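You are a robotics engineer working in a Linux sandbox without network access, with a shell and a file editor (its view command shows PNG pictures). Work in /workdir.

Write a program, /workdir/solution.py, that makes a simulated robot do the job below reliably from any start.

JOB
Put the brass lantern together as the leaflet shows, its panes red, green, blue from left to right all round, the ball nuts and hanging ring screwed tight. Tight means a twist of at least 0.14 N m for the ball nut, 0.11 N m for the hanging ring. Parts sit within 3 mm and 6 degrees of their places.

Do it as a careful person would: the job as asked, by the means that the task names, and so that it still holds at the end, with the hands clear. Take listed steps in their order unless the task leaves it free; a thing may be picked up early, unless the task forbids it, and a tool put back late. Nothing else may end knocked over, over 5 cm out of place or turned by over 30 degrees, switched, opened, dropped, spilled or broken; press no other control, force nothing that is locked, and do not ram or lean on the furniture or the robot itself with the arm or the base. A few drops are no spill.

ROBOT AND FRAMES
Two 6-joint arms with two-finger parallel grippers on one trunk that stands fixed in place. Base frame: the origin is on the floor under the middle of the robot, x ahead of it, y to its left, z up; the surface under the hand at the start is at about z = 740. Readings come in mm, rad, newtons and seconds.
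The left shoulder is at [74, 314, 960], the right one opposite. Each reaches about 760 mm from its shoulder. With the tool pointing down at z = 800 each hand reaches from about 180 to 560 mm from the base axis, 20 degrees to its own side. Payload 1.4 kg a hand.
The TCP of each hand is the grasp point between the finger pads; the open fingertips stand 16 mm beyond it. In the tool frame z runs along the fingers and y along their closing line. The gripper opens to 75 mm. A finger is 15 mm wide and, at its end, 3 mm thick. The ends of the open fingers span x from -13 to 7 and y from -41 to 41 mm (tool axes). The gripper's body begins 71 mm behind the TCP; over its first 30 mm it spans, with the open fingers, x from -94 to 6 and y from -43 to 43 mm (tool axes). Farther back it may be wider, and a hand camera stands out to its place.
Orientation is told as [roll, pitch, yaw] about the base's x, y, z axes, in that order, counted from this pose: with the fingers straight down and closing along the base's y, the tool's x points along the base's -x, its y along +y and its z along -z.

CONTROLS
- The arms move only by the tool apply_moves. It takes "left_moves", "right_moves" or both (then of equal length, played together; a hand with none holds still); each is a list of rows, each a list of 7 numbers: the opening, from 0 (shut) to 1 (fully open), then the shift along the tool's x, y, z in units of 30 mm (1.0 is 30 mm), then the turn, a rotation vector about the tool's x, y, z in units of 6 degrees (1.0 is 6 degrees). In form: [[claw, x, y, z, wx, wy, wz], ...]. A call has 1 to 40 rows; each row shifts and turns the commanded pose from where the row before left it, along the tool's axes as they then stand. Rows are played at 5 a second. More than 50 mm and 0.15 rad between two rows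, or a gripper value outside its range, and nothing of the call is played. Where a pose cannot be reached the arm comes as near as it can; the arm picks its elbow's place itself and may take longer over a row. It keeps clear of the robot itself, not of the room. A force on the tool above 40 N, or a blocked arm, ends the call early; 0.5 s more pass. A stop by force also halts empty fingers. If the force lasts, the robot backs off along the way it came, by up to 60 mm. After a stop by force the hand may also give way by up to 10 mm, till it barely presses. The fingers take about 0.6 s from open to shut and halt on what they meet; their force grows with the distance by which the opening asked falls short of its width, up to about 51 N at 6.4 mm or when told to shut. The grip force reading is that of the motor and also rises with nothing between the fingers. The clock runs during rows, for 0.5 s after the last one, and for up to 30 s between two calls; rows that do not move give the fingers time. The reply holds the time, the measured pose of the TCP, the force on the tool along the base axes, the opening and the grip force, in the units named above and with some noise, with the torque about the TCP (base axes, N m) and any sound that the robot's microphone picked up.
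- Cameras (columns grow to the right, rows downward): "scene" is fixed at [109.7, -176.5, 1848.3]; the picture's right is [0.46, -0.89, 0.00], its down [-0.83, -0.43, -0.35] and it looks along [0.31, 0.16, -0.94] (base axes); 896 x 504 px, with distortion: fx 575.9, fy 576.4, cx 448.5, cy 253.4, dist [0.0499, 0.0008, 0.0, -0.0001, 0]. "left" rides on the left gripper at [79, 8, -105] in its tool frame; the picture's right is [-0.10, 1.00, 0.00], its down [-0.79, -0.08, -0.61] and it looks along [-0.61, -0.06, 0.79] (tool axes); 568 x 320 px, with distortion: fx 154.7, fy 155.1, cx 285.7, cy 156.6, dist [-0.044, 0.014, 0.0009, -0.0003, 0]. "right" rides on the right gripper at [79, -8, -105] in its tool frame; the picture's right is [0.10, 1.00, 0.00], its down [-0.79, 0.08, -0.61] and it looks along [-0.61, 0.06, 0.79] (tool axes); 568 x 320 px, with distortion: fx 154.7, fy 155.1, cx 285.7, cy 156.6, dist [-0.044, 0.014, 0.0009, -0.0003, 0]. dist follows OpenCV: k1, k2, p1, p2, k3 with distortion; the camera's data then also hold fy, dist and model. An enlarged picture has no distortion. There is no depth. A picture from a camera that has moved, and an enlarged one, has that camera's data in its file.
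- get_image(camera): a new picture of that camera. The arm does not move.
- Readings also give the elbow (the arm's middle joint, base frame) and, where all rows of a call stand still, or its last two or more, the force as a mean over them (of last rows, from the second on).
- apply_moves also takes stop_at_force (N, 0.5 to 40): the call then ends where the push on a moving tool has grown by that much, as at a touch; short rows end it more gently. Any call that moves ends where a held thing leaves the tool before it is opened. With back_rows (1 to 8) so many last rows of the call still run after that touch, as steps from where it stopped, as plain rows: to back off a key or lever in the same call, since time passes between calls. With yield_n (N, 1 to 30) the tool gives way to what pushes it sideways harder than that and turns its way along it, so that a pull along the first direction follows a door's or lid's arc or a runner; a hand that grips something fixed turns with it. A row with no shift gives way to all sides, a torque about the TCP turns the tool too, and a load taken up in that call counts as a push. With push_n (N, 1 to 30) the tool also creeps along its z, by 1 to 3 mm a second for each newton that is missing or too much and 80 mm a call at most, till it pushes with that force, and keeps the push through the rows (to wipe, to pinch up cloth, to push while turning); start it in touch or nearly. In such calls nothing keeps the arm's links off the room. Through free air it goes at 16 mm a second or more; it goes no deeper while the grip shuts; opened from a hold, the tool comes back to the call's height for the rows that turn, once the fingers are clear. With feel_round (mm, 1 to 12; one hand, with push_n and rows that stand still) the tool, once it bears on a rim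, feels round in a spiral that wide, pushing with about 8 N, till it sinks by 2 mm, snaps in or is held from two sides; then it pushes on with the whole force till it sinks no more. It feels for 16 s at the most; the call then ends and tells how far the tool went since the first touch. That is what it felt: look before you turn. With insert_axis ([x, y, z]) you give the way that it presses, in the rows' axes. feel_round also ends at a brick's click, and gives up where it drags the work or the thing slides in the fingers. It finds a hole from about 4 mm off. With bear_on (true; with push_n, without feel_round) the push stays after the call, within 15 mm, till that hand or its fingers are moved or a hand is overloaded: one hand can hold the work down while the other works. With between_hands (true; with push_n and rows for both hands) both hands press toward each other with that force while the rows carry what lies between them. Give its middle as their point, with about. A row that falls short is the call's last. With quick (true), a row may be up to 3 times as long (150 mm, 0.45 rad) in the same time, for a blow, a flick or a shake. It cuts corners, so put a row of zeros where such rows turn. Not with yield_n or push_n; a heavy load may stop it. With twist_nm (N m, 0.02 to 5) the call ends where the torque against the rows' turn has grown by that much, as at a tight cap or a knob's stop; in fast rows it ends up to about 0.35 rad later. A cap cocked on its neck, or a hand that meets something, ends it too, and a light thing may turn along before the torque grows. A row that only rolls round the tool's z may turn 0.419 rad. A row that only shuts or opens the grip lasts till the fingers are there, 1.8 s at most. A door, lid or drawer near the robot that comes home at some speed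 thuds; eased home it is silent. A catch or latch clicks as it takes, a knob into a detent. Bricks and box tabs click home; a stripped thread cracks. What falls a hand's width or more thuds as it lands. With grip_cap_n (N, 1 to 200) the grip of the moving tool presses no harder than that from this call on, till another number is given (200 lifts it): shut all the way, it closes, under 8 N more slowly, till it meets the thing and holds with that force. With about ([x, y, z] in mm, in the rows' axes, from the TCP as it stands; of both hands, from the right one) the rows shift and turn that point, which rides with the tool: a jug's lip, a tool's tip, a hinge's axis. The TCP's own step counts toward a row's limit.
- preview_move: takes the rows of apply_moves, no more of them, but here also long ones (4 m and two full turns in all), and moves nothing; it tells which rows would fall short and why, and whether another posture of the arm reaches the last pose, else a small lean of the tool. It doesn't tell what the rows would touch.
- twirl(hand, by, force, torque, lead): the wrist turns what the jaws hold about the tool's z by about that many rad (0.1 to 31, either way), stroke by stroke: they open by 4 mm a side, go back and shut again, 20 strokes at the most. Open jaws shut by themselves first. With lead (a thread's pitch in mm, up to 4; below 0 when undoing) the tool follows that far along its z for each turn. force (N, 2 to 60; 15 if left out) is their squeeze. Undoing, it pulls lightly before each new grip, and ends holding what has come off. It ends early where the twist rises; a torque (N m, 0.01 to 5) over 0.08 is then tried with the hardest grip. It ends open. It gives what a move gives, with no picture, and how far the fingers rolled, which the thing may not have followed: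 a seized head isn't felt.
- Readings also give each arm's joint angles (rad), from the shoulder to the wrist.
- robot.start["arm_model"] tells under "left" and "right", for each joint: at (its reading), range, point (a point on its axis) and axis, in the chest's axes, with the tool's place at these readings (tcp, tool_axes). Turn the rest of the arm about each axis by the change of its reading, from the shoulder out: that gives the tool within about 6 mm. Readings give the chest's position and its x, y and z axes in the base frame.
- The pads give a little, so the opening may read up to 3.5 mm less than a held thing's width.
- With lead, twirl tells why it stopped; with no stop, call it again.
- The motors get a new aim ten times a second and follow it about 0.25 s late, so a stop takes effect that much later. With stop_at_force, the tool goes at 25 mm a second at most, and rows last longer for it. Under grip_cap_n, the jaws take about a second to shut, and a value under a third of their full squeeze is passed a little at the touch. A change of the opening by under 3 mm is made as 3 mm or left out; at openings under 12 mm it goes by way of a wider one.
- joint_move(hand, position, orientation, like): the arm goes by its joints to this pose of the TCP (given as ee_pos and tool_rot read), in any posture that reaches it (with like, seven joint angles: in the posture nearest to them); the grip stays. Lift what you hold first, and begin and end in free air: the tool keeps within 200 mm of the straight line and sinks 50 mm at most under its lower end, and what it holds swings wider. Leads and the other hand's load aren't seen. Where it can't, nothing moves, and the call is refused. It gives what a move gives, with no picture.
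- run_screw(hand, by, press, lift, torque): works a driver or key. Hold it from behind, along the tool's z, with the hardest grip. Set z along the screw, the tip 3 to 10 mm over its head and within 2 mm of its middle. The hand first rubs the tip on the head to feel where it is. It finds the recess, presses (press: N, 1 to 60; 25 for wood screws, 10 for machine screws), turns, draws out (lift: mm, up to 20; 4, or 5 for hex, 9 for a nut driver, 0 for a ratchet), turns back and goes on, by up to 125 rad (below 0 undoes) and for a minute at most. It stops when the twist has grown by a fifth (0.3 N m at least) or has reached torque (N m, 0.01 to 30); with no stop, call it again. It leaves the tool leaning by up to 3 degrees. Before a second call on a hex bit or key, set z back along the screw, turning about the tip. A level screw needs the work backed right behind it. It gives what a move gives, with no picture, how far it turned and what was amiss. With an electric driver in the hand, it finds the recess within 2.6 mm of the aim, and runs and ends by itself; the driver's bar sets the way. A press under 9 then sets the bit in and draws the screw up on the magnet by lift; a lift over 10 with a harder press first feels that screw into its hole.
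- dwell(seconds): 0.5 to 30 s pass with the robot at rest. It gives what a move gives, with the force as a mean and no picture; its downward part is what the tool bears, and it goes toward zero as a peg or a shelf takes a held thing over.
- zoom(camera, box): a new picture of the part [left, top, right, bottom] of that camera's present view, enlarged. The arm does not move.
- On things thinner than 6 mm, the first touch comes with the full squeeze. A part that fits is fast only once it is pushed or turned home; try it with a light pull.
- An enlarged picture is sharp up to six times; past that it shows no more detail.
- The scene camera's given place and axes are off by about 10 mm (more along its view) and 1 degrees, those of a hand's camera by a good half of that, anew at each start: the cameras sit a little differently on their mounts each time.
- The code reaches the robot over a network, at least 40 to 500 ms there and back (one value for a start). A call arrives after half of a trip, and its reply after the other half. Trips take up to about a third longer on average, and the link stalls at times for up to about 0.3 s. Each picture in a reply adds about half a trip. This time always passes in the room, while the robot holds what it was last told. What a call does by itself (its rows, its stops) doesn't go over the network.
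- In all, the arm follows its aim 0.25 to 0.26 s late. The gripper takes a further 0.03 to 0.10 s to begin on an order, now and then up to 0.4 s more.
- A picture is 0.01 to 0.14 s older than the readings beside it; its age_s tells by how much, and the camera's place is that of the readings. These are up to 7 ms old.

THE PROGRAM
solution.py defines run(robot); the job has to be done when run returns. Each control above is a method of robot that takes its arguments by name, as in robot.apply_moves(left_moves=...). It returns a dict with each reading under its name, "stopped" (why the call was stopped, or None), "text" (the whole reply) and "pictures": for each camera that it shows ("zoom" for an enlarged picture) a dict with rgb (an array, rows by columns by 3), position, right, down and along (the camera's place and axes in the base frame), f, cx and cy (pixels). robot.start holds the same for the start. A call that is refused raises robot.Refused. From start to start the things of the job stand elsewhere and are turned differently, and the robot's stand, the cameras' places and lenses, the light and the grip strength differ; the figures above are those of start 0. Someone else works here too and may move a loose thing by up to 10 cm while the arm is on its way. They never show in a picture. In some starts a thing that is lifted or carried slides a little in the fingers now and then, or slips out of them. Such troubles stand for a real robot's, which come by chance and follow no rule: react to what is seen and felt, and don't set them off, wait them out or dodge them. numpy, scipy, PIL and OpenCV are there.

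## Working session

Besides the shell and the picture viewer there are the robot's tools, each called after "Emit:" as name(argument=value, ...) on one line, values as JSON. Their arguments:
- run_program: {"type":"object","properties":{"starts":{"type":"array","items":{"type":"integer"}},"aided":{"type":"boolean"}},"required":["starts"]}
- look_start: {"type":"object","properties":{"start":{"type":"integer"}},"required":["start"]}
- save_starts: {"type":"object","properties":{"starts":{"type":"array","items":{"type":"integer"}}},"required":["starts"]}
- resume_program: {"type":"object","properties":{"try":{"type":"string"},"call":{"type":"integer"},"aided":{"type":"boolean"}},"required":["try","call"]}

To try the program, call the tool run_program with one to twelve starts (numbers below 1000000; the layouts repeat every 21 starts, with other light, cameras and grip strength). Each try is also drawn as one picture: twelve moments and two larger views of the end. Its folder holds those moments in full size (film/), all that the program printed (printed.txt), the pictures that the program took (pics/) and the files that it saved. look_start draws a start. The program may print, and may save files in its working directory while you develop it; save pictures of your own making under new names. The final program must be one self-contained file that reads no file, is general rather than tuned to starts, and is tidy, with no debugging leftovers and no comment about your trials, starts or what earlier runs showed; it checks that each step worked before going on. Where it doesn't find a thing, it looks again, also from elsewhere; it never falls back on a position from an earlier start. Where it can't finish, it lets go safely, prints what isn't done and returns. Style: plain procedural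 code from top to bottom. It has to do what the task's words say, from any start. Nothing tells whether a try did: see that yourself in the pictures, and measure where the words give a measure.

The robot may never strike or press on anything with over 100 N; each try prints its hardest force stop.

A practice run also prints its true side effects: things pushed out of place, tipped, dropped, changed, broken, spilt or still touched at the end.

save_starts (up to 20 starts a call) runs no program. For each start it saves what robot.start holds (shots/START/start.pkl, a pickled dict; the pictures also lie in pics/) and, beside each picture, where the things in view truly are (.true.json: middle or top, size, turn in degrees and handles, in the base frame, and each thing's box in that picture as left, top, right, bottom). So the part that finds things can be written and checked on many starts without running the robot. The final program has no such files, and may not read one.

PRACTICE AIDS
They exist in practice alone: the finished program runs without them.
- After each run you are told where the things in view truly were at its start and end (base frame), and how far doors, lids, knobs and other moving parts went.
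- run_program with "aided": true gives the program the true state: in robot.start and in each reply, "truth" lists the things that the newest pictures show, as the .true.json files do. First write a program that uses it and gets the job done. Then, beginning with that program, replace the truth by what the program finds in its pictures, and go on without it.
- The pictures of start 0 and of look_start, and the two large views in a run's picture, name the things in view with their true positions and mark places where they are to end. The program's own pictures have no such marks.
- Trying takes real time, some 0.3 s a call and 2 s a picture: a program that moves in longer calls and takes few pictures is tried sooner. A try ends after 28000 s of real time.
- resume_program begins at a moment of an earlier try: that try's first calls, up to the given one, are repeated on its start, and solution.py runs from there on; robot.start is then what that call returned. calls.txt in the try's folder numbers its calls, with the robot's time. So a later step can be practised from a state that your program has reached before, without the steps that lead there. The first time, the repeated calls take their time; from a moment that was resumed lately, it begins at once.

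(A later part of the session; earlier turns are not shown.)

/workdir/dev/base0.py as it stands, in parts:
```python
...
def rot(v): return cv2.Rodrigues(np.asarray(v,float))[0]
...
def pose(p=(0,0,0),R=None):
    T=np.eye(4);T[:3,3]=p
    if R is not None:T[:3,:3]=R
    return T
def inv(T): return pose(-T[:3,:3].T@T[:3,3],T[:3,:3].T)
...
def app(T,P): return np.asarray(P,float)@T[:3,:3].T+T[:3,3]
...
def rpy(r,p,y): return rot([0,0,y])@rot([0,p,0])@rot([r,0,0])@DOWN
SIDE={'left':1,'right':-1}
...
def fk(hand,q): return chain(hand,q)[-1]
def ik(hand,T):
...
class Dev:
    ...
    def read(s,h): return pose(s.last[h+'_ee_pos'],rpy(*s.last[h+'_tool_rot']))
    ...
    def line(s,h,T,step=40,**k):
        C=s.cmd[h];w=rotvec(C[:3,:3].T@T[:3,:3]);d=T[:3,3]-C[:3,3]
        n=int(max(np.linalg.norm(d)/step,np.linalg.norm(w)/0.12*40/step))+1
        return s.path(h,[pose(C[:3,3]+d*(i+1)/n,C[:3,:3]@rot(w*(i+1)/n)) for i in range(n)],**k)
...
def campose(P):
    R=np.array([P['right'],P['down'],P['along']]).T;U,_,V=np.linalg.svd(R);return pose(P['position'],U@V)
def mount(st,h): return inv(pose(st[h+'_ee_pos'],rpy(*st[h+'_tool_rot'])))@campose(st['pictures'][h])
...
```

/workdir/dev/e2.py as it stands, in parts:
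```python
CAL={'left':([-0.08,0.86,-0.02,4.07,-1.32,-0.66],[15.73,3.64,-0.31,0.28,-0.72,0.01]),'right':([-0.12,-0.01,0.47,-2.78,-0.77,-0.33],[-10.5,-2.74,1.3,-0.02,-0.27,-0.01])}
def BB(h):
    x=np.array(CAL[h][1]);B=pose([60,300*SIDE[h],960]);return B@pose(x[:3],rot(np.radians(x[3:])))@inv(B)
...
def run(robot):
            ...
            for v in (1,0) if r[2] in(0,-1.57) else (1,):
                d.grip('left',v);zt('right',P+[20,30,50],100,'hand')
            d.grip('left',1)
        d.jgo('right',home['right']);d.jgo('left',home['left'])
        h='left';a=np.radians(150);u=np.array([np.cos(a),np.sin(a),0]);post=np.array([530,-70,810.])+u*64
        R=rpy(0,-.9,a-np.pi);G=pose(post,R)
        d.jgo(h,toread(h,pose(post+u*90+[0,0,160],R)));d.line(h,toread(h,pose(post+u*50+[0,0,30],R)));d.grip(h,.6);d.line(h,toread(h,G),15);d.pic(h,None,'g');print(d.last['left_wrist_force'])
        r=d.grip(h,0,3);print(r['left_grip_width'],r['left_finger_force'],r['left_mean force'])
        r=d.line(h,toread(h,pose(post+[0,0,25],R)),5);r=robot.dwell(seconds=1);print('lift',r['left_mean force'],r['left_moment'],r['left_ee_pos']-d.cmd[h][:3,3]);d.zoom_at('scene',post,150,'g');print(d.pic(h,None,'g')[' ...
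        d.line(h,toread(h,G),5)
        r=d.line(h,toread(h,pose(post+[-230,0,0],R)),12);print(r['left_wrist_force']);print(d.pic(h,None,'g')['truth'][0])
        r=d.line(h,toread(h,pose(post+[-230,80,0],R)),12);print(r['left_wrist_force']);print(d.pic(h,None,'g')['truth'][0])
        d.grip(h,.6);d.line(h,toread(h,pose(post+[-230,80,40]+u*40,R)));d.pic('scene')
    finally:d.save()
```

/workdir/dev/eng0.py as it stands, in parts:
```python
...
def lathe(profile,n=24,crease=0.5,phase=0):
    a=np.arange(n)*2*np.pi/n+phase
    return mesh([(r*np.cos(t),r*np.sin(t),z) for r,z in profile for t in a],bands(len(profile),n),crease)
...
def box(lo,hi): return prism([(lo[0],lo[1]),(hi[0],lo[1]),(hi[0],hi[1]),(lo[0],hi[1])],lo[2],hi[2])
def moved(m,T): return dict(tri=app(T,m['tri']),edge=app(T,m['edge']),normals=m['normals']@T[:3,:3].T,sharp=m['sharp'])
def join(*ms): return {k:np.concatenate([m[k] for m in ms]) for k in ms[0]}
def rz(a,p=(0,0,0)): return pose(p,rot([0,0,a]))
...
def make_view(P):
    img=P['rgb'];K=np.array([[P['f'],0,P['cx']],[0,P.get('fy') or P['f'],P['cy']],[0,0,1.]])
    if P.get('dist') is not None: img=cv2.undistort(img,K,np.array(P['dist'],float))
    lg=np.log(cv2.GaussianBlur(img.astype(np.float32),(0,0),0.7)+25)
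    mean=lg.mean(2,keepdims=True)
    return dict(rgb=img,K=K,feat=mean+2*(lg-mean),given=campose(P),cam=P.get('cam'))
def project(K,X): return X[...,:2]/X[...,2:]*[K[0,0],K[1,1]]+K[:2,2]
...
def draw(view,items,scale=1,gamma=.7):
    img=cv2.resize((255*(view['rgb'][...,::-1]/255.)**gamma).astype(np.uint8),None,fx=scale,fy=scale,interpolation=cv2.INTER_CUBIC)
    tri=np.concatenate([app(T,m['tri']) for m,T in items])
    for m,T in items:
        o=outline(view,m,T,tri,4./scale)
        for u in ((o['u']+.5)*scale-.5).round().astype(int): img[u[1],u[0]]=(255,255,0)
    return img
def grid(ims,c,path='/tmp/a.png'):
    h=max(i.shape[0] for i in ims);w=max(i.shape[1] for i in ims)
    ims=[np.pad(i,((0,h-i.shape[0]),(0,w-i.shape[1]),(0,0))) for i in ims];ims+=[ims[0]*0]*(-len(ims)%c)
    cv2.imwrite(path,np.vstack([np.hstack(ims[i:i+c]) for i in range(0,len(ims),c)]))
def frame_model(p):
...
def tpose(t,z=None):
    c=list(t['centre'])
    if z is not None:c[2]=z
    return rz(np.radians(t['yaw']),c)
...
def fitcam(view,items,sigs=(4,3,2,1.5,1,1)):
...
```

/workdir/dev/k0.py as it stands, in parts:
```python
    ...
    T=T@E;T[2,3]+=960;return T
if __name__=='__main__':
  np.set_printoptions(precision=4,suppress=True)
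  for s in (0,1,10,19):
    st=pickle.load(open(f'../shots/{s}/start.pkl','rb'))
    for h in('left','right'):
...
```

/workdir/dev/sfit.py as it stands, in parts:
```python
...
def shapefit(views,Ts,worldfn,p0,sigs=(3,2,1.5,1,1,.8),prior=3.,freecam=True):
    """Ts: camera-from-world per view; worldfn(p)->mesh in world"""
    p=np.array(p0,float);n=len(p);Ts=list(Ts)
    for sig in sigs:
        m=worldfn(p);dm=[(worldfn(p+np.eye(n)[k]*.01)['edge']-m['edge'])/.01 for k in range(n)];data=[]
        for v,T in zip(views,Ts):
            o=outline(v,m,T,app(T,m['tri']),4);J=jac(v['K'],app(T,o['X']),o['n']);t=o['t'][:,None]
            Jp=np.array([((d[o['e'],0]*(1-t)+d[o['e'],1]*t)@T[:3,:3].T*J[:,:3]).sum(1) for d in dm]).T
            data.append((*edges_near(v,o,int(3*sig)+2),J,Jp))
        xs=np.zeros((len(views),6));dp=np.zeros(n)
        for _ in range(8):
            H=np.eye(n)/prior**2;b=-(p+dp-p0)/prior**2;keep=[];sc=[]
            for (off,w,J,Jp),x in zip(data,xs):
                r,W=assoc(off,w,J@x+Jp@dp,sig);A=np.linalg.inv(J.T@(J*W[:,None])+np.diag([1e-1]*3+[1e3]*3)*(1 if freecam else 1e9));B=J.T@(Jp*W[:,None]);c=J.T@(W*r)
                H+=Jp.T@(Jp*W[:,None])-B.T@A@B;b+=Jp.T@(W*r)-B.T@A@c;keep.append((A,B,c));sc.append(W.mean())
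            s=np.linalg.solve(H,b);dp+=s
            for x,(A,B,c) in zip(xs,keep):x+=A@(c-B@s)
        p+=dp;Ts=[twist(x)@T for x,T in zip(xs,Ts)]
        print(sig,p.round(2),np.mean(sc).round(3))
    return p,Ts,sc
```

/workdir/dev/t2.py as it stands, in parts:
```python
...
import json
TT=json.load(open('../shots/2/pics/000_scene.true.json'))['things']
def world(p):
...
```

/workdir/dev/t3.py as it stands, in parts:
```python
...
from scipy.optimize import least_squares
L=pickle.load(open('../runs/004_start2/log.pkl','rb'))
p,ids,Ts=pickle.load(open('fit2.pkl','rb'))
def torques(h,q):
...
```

View /tmp/a.png

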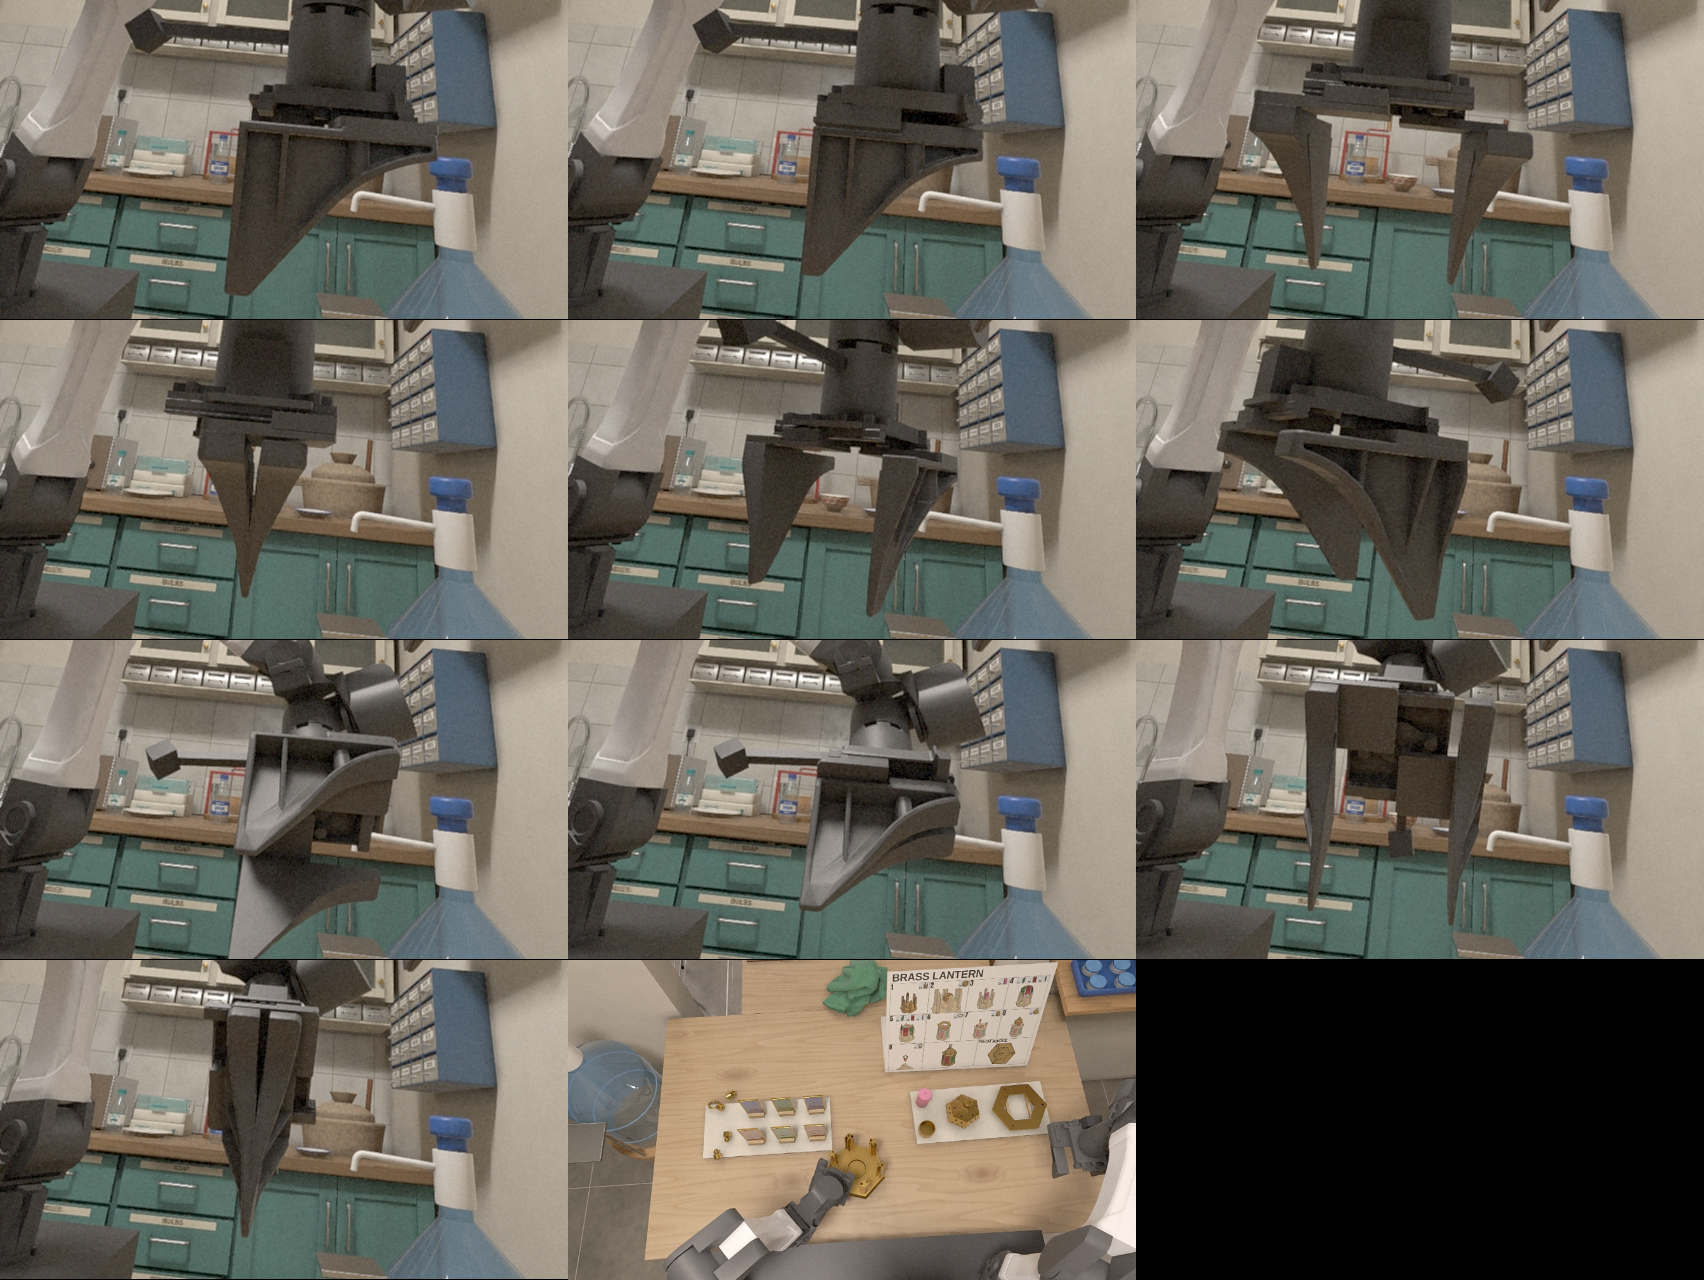

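View /tmp/b.png

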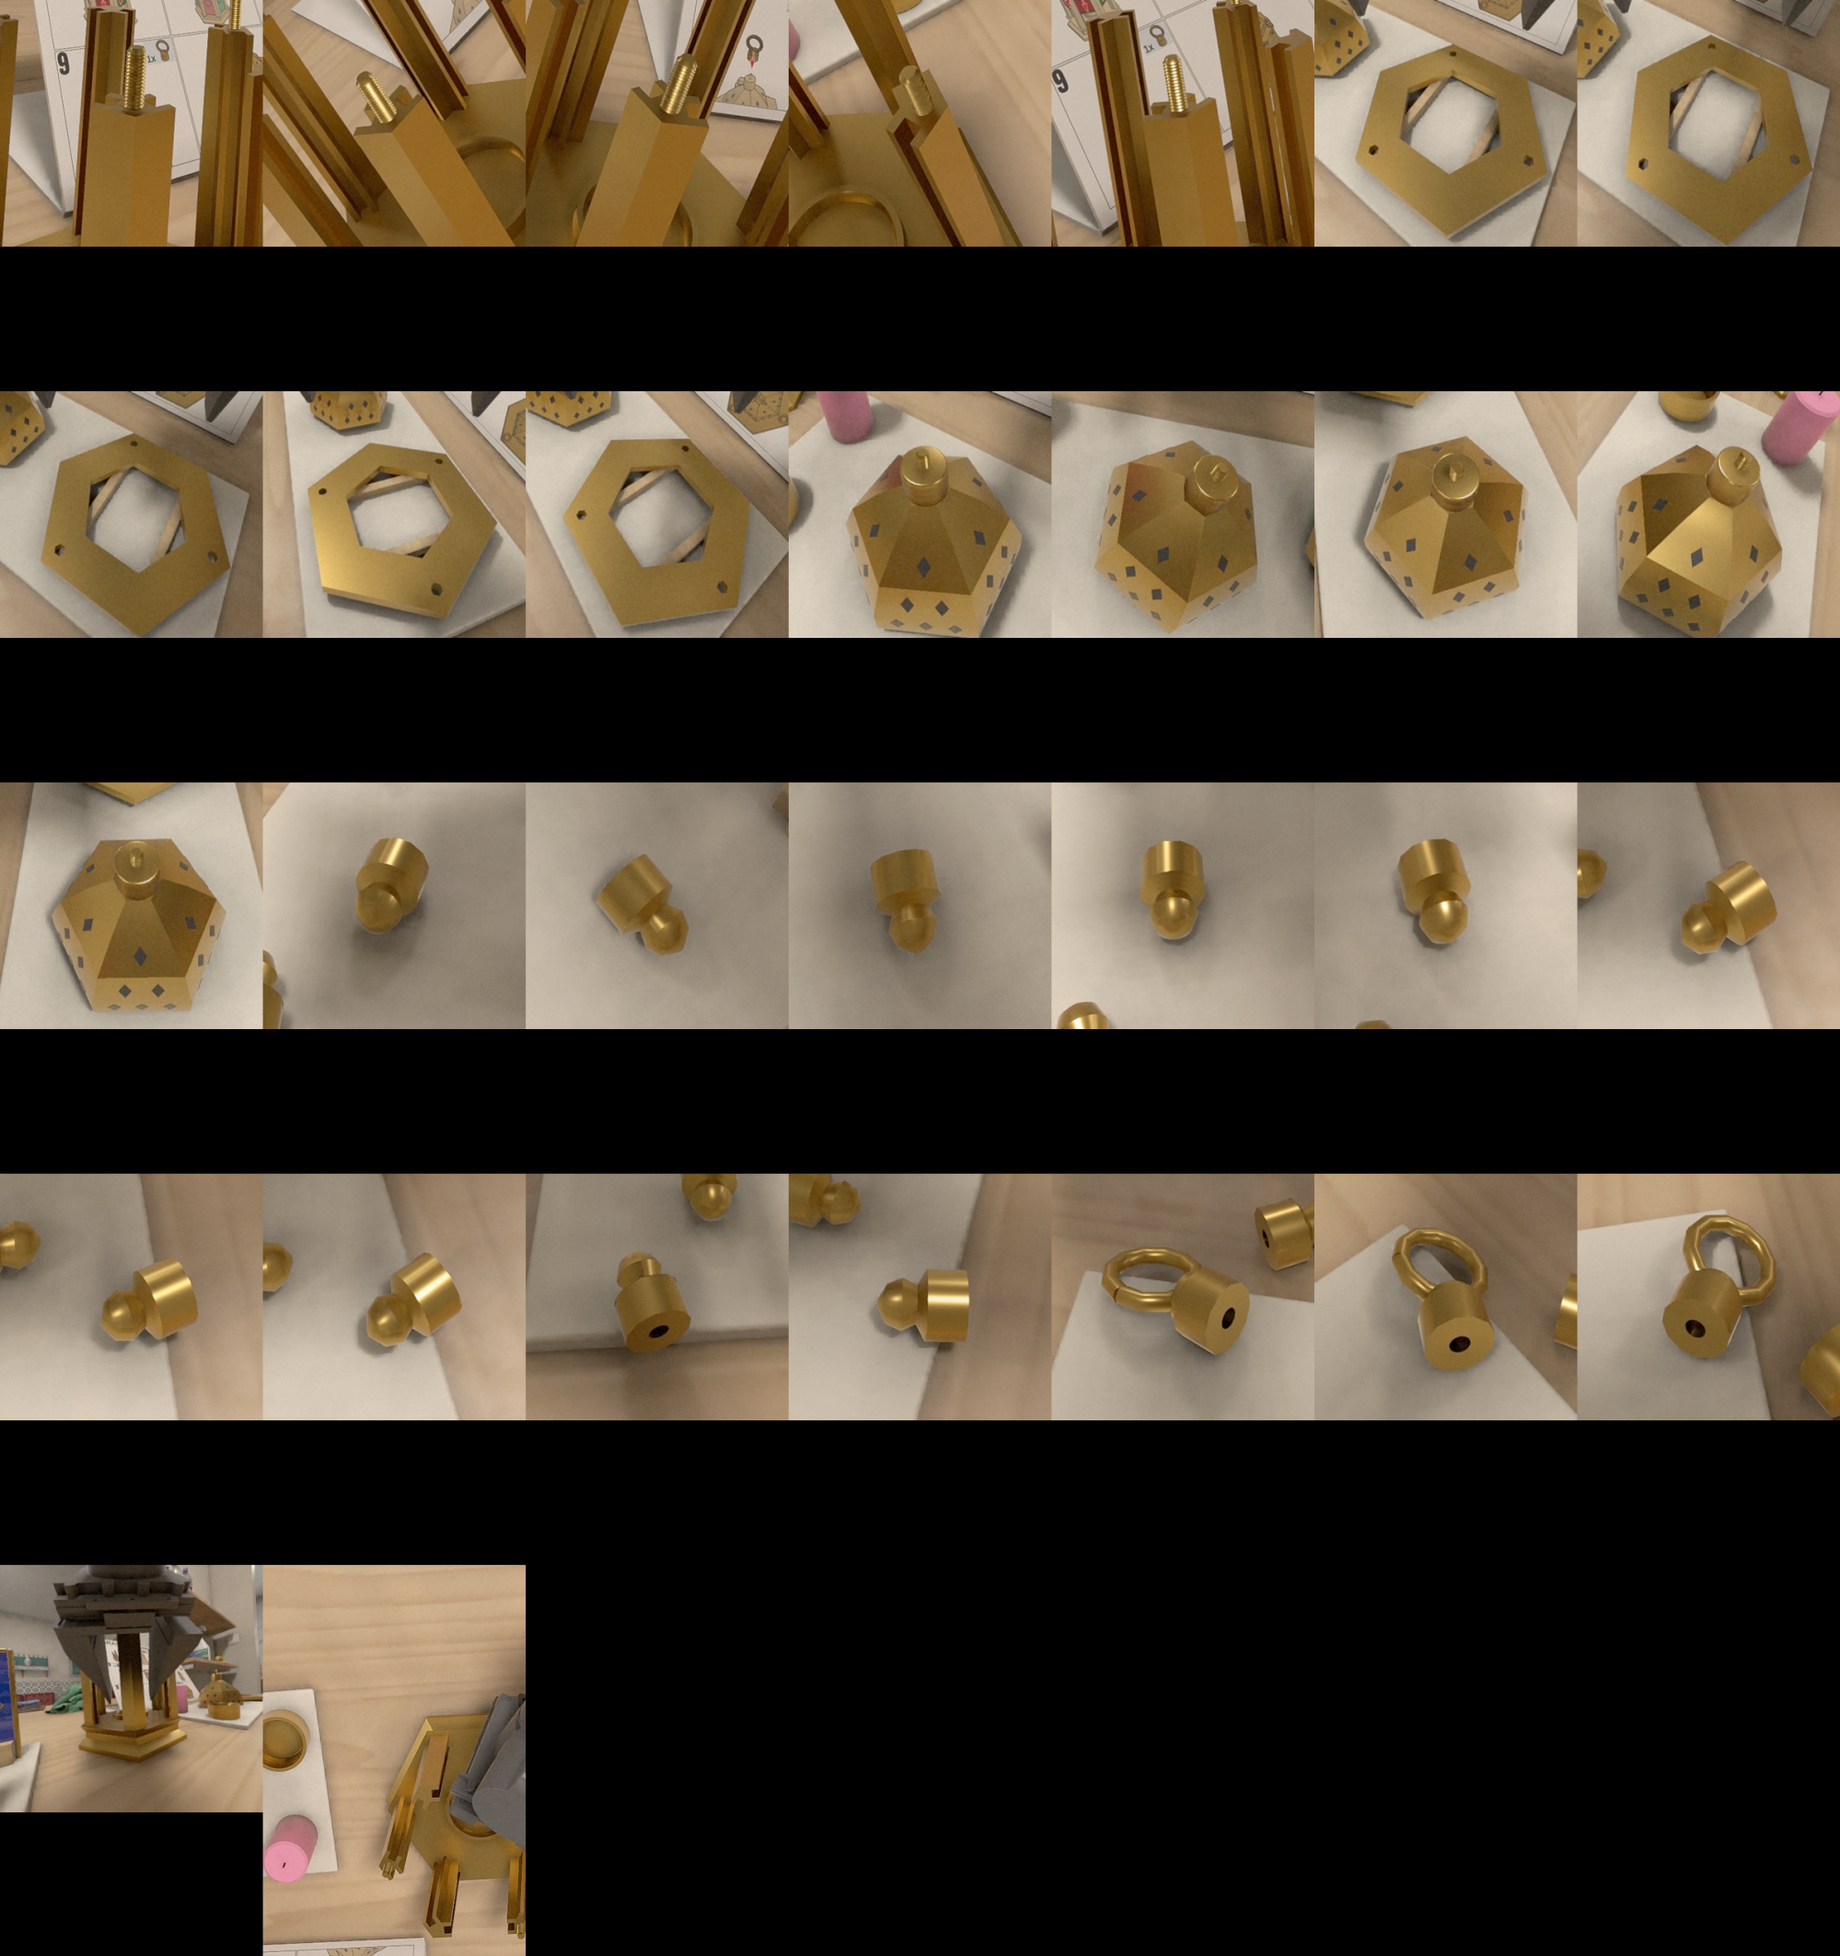

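```bash
cd /workdir/dev; cat > t4.py <<'E'
from sfit import *
import json
src=open('e2.py').read().split('def run')[0];exec(src)
L=pickle.load(open('../runs/005_start2/log.pkl','rb'))
ms={h:[] for h in SIDE}
for s in range(20):
    st=pickle.load(open(f'../shots/{s}/start.pkl','rb'))
    for h in SIDE:ms[h].append(mount(st,h))
M0={h:pose(np.mean([m[:3,3] for m in ms[h]],0),Rotation.from_matrix([m[:3,:3] for m in ms[h]]).mean().as_matrix()) for h in SIDE}
MC={'left':[1.84,-3.39,4.12,-0.39,-0.26,-0.24],'right':[3.44,-3.19,7.11,0.25,0.22,0.02]}
MO={'left':pose([79.167, 7.344, -104.429],np.array([[-0.09834, -0.78762, -0.60826], [0.99515, -0.07705, -0.06113], [0.00128, -0.61133, 0.79138]])),'right':pose([78.69, -7.299, -104.467],np.array([[0.09636, -0.78789, -0.60823], [0.99535, 0.0763, 0.05885], [4e-05, -0.61107, 0.79158]]))}
def truetool(h,G): return BB(h)@fk(h,ik(h,G)+np.radians(CAL[h][0]))
def truecam(P):
    h=P['cam'];return truetool(h,campose(P)@inv(MO[h]))@MO[h]@pose(MC[h][:3],rot(np.radians(MC[h][3:])))
if __name__=='__main__':
  for h in SIDE:print(M0[h].round(4).tolist(),np.std([m[:3,3] for m in ms[h]],0))
  g=lambda x:(255*(x/255.)**.65).astype(np.uint8)
  grid([cv2.resize(g(L[i]['rgb'][::-1,::-1,::-1])[60:280,174:394],None,fx=2.5,fy=2.5,interpolation=cv2.INTER_CUBIC) for i in (29,21,32)],3,'/tmp/b.png')
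  # the gripper, resampled onto the tool's own planes
  ims=[]
  for i,ax in ((33,0),(34,0),(35,1),(36,1)):
    P=L[i];st=P['state'];T=inv(truecam(P))@truetool('left',pose(st['left_ee_pos'],rpy(*st['left_tool_rot'])))
    a,z=np.meshgrid(np.arange(-110,110,.25),np.arange(-140,30,.25));X=np.stack([a,a*0+(-39 if i==33 else -2),z] if ax==0 else [a*0+3,a,z],-1)
    v=make_view(P);u=project(v['K'],app(T,X)).astype(np.float32);im=cv2.remap(g(P['rgb'][...,::-1]),u[...,0],u[...,1],cv2.INTER_CUBIC);print(inv(T)[:3,3])
    for k in range(-100,101,20):cv2.line(im,((k+110)*4,0),((k+110)*4,680),(0,255,0),1);cv2.putText(im,str(k),((k+110)*4+2,14),0,.5,(0,255,255))
    for k in range(-140,30,20):cv2.line(im,(0,(k+140)*4),(880,(k+140)*4),(0,255,0),1);cv2.putText(im,str(k),(2,(k+140)*4-2),0,.5,(0,255,255))
    ims.append(im)
  grid(ims,2)
E
python3 t4.py
```

```text
[[-0.0982, -0.7871, -0.6089, 79.0098], [0.9952, -0.0776, -0.0602, 7.6534], [0.0001, -0.6119, 0.7909, -104.3374], [0.0, 0.0, 0.0, 1.0]] [0.51 0.63 0.19]
[[0.097, -0.7872, -0.609, 79.4223], [0.9953, 0.0765, 0.0596, -7.4362], [-0.0003, -0.6119, 0.7909, -104.8526], [0.0, 0.0, 0.0, 1.0]] [0.83 0.9  0.19]
[ -10.09 -290.9   -47.27]
[  -8.55 -290.68  -47.46]
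[-290.91    6.15  -49.16]
[-290.36    7.78  -48.7 ]
```

View /tmp/a.png

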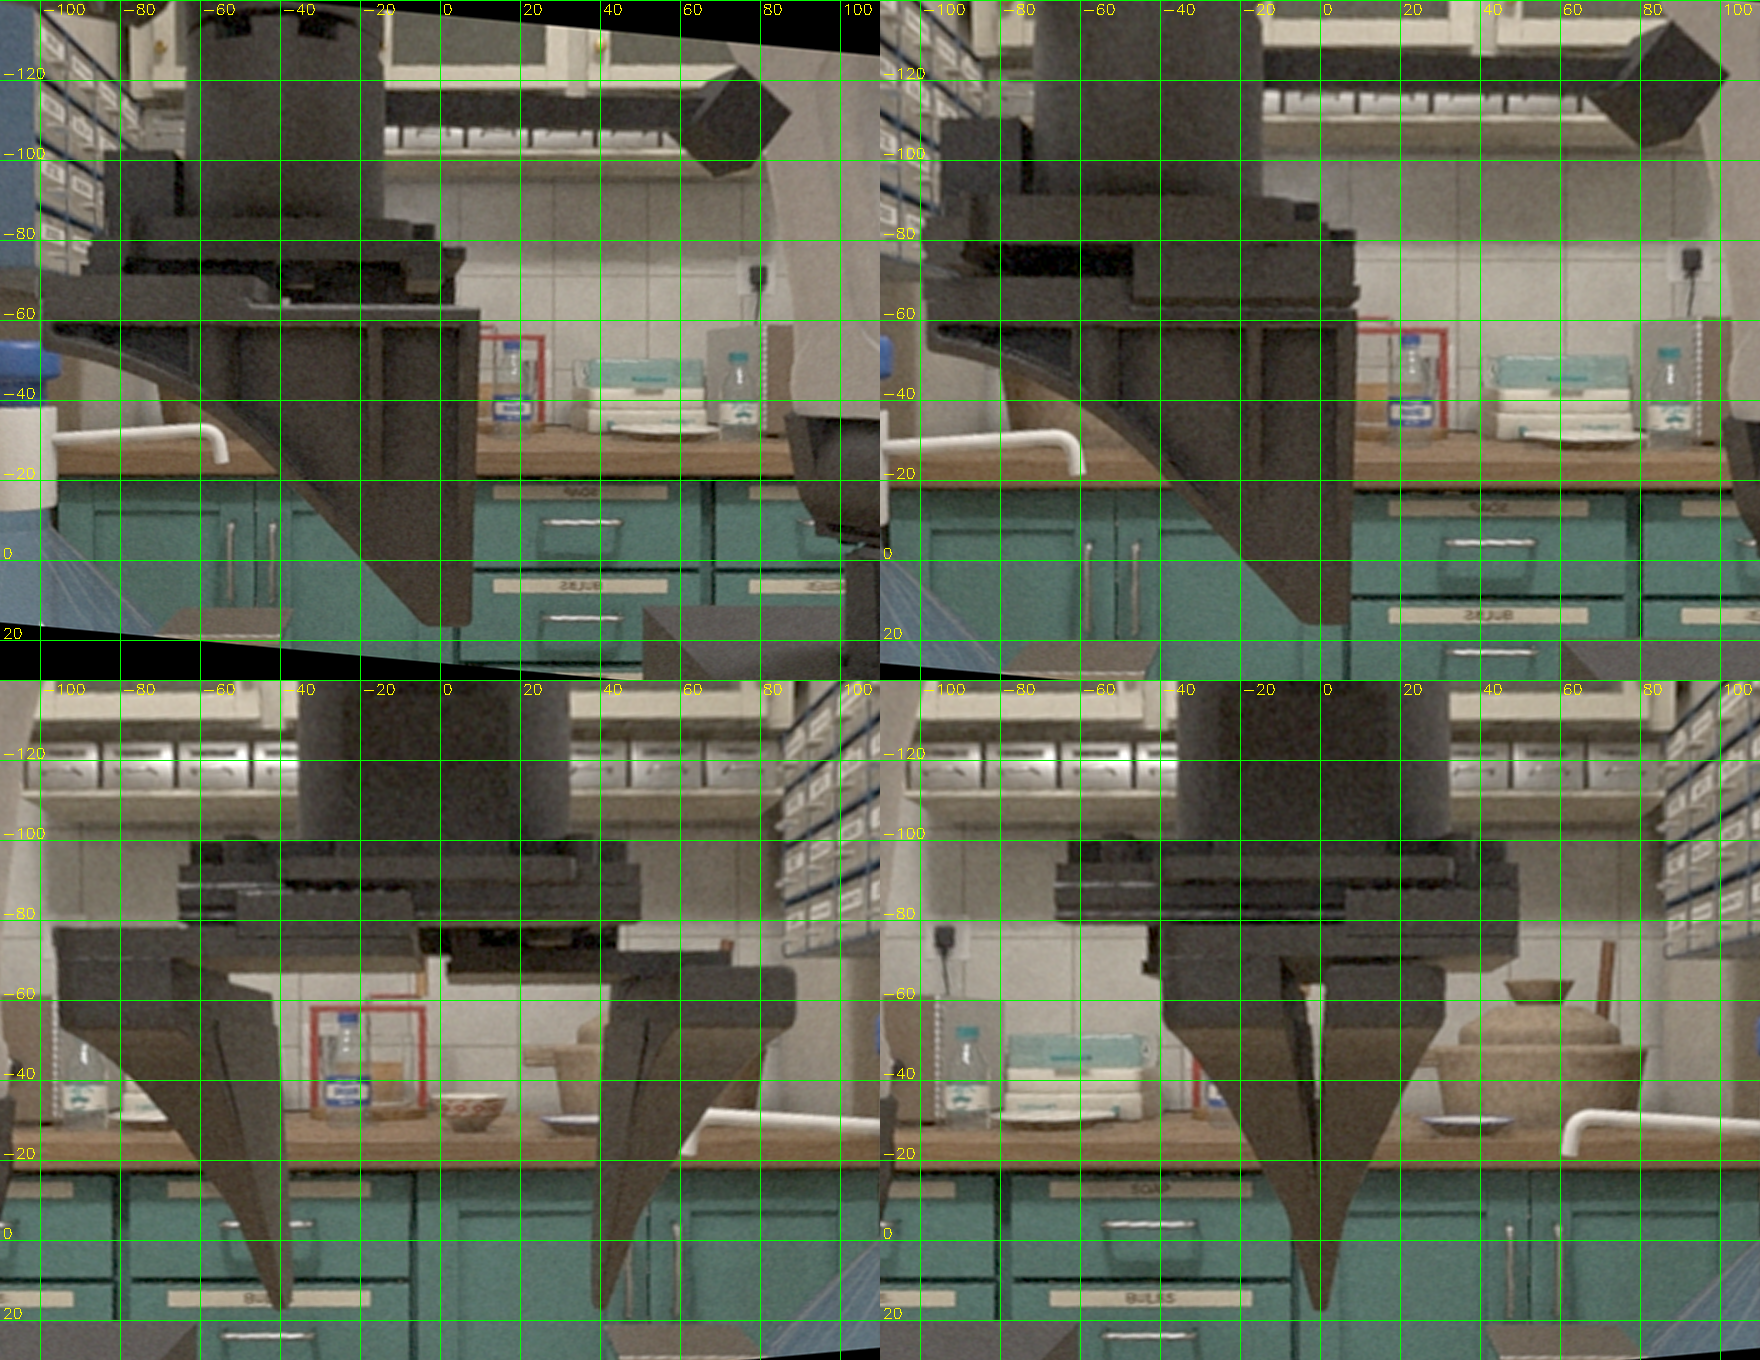

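View /tmp/b.png

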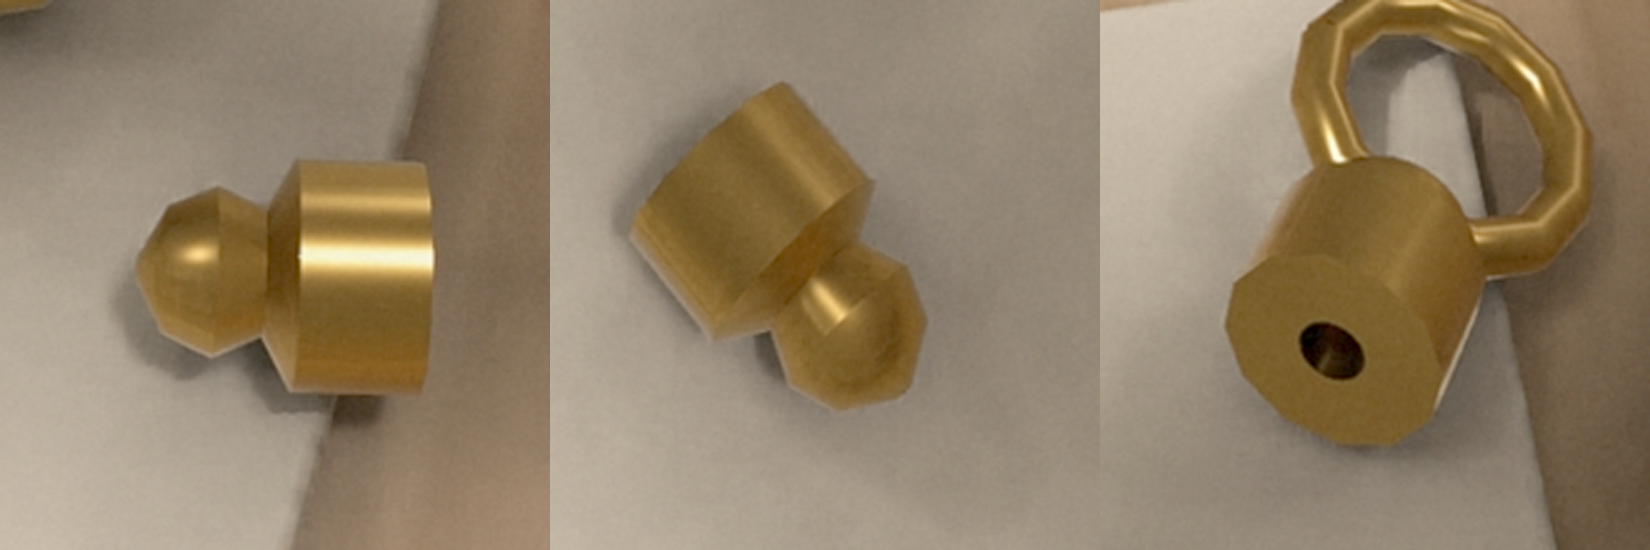

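```bash
cd /workdir/dev; sed -i 's/np.diag(\[1e-1\]\*3+\[1e3\]\*3)\*(1 if freecam else 1e9)/np.diag([1e-1]*3+[1e3]*3)*freecam/; s/        print(sig,p.round(2),np.mean(sc).round(3))/        if sig==sigs[-1]:print(sig,p.round(2).tolist(),np.mean(sc).round(3))/' sfit.py; cat > t5.py <<'E'
from t4 import *
TT=json.load(open('../shots/2/pics/000_scene.true.json'))['things']
L2=pickle.load(open('../runs/004_start2/log.pkl','rb'));p2,ids,Ts2=pickle.load(open('fit2.pkl','rb'))
ims=[]
def do(name,idx,fn,p0,sigs=(5,4,3,2,1.5,1.2,1),free=300,extra=()):
    vs=[make_view(L[i]) for i in idx];Ts=[inv(truecam(L[i])) for i in idx]
    for i in extra: vs.append(make_view(L2[i]));Ts.append(Ts2[ids.index(i)])
    print(name,end=' ');p,Ts,sc=shapefit(vs,Ts,fn,p0,sigs,freecam=free)
    for k in (0,len(idx)-1):ims.append(draw(vs[k],[(fn(p),Ts[k])],1.5)[:478,190:660])
    return p
def lying(c,yaw,tilt,h): return pose(c,rot([0,0,np.radians(yaw)])@rot([0,np.radians(tilt),0]))@pose([0,0,-h/2])
def nut(p): return lathe([(0,0),(3,0),(p[0],0),(p[0],p[1]),(p[2],p[3]),(p[4],p[5]),(p[6],p[7]),(0,p[8])],24)
def ring(p):
    t=moved(lathe([(p[2]+p[3]*np.cos(a),p[3]*np.sin(a)) for a in np.arange(9)*np.pi/4],12,1.2,0),pose([0,0,p[4]],rot([np.pi/2,0,0])))
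    return join(lathe([(3,5),(3,0),(p[0],0),(p[0],p[1]),(0,p[1])],24),t)
best=None
v=make_view(L[21]);T=inv(truecam(L[21]))
NP=[10.8,12.5,5.3,16,8,21,6.2,26,29]
for yaw in range(0,360,15):
    D,s,n=fitcam(v,[(nut(NP),T@lying([468,341,759],yaw,88,29))])
    if best is None or s>best[0]:best=(s,yaw)
print(best)
do('nut',range(20,25),lambda p:moved(nut(p),lying(p[9:12],p[12]*5,p[13]*5,29)),NP+[468,341,759,best[1]/5,88/5])
do('nut',range(25,30),lambda p:moved(nut(p),lying(p[9:12],p[12]*5,p[13]*5,29)),NP+[423,367,759,best[1]/5,84/5])
best=None;v=make_view(L[32]);T=inv(truecam(L[32]));RP=[10.8,15,16.5,3,32.5]
for yaw in range(0,360,15):
    D,s,n=fitcam(v,[(ring(RP),T@lying([569,378,755],yaw,77,52)@rz(np.pi/2))],(8,6,4,3,2,1.5,1))
    if best is None or s>best[0]:best=(s,yaw)
print(best)
do('ring',range(30,33),lambda p:moved(ring(p),lying(p[5:8],p[8]*5,p[9]*5,52)@rz(p[10]/10)),RP+[569,378,755,best[1]/5,77/5,15.7],(9,7,5,4,3,2,1.5,1.2))
def dome(p):return join(lathe([(0,0),(p[0],0),(p[0],p[1]),(p[2],p[1]),(p[3],p[4]),(p[5],p[6]),(0,p[6])],6,.3),lathe([(0,p[6]-2),(p[7],p[6]-2),(p[7],p[8]),(3,p[8]),(3,p[9]),(0,p[9])],24))
do('dome',range(15,20),lambda p:moved(dome(p),rz(np.radians(-59+p[12]),[p[10],p[11],748])),[42,8,50,40,40,11,68,11,86,95,499,-323,0],(9,7,5,4,3,2,1.5,1.2),extra=(104,63,59,65,77))
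def crown(p):return join(lathe([(p[1],0),(p[0],0),(p[0],8),(p[1],8),(p[1],0)],6,.3),*[moved(lathe([(p[3],8),(p[3]+.01,8.01),(p[3],8.02),(p[3]-.01,8.01),(p[3],8)],6,.3),rz(k*2*np.pi/3)@pose([p[2],0,0])) for k in range(3)])
do('crown',range(10,15),lambda p:moved(crown(p),rz(np.radians(-89+p[6]),[p[4],p[5],756])),[77,44,63.5,4.7,502,-484,0])
do('candle',range(5,10),lambda p:moved(lathe([(0,0),(p[0],0),(p[0],p[1]),(p[2],p[3]),(0,p[3])],32),rz(0,[p[4],p[5],748])),[18,56,16,58,540,-215])
FP2=p2[:20].copy();FP2[[0,7,8,9,11,14,15,16,17]]=[3,49,58.2,52,27,3,23.5,26,34]
f=do('frame',range(0,5),lambda p:moved(frame_model(np.r_[p[:19],80]),tpose(TT[0],740)),FP2,(3,2,1.5,1.2,1),extra=(104,63,59,65,77,81,21))
def pane(p): return join(box([-p[0],-p[1],-55],[-p[2],p[1],55]),box([p[2],-p[1],-55],[p[0],p[1],55]),box([-p[2],-p[1],p[3]],[p[2],p[1],55]),box([-p[2],-1,-55],[p[2],1,p[3]]))
def rack(p):
    hw,hi,ho,hh=p[4:8]
    return join(*[moved(m,tpose(t)) for t in TT if 'pane' in t['name'] for m in (pane(p),box([-hw,hi,-55],[hw,ho,-55+hh]),box([-hw,-ho,-55],[hw,-hi,-55+hh]))],moved(lathe([(0,0),(p[8],0),(p[8],p[9]),(p[10],p[9]),(p[10],p[11]),(0,p[11])],32),rz(0,[p[12],p[13],748])))
ii=[104,105,59,63,77,21,17,65];vs=[make_view(L2[i]) for i in ii]
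p,Ts,sc=shapefit(vs,[Ts2[ids.index(i)] for i in ii],rack,[26,2.5,23,52,22,3,11.6,19.5,22,24,19,3,454,-217],(2,1.5,1,.8),freecam=1000)
ims+=[draw(vs[0],[(rack(p),Ts[0])],2)[534:,1300:1770],draw(vs[3],[(rack(p),Ts[3])],2)[100:578,-470:]]
grid(ims,4)
E
timeout 500 python3 t5.py
```

```text
(np.float64(0.6001427413924436), 195)
nut 1 [10.58, 12.91, 1.32, 15.75, 7.69, 20.87, 6.1, 25.14, 29.41, 466.16, 342.97, 762.24, 35.93, 17.35] 0.622
nut 1 [7.45, 8.27, 4.93, 12.61, 9.37, 16.81, 7.9, 24.81, 30.54, 420.25, 368.2, 757.87, 40.41, 16.56] 0.365
(np.float64(0.36664916599552816), 60)
ring 1.2 [11.36, 13.9, 15.86, 0.01, 27.51, 568.26, 373.99, 749.54, 11.46, 13.39, 21.79] 0.471
dome Traceback (most recent call last):
  File "/workdir/dev/t5.py", line 32, in <module>
    do('dome',range(15,20),lambda p:moved(dome(p),rz(np.radians(-59+p[12]),[p[10],p[11],748])),[42,8,50,40,40,11,68,11,86,95,499,-323,0],(9,7,5,4,3,2,1.5,1.2),extra=(104,63,59,65,77))
    ~~^^^^^^^^^^^^^^^^^^^^^^^^^^^^^^^^^^^^^^^^^^^^^^^^^^^^^^^^^^^^^^^^^^^^^^^^^^^^^^^^^^^^^^^^^^^^^^^^^^^^^^^^^^^^^^^^^^^^^^^^^^^^^^^^^^^^^^^^^^^^^^^^^^^^^^^^^^^^^^^^^^^^^^^^^^^^^^^^^
  File "/workdir/dev/t5.py", line 8, in do
    print(name,end=' ');p,Ts,sc=shapefit(vs,Ts,fn,p0,sigs,freecam=free)
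                                ~~~~~~~~^^^^^^^^^^^^^^^^^^^^^^^^^^^^^^^
  File "/workdir/dev/sfit.py", line 10, in shapefit
    data.append((*edges_near(v,o,int(3*sig)+2),J,Jp))
                  ~~~~~~~~~~^^^^^^^^^^^^^^^^^^
  File "/workdir/dev/eng0.py", line 67, in edges_near
    p=profiles(view['feat'],o['u'],o['n'],R+2);g=np.linalg.norm(p[:,2:]-p[:,:-2],axis=2)
  File "/workdir/dev/eng0.py", line 64, in profiles
    out=out+cv2.remap(img,p[...,0],p[...,1],cv2.INTER_LINEAR,borderMode=cv2.BORDER_REPLICATE)/3
            ~~~~~~~~~^^^^^^^^^^^^^^^^^^^^^^^^^^^^^^^^^^^^^^^^^^^^^^^^^^^^^^^^^^^^^^^^^^^^^^^^
cv2.error: OpenCV(4.12.0) /io/opencv/modules/imgproc/src/imgwarp.cpp:1703: error: (-215:Assertion failed) !_map1.empty() in function 'remap'
```

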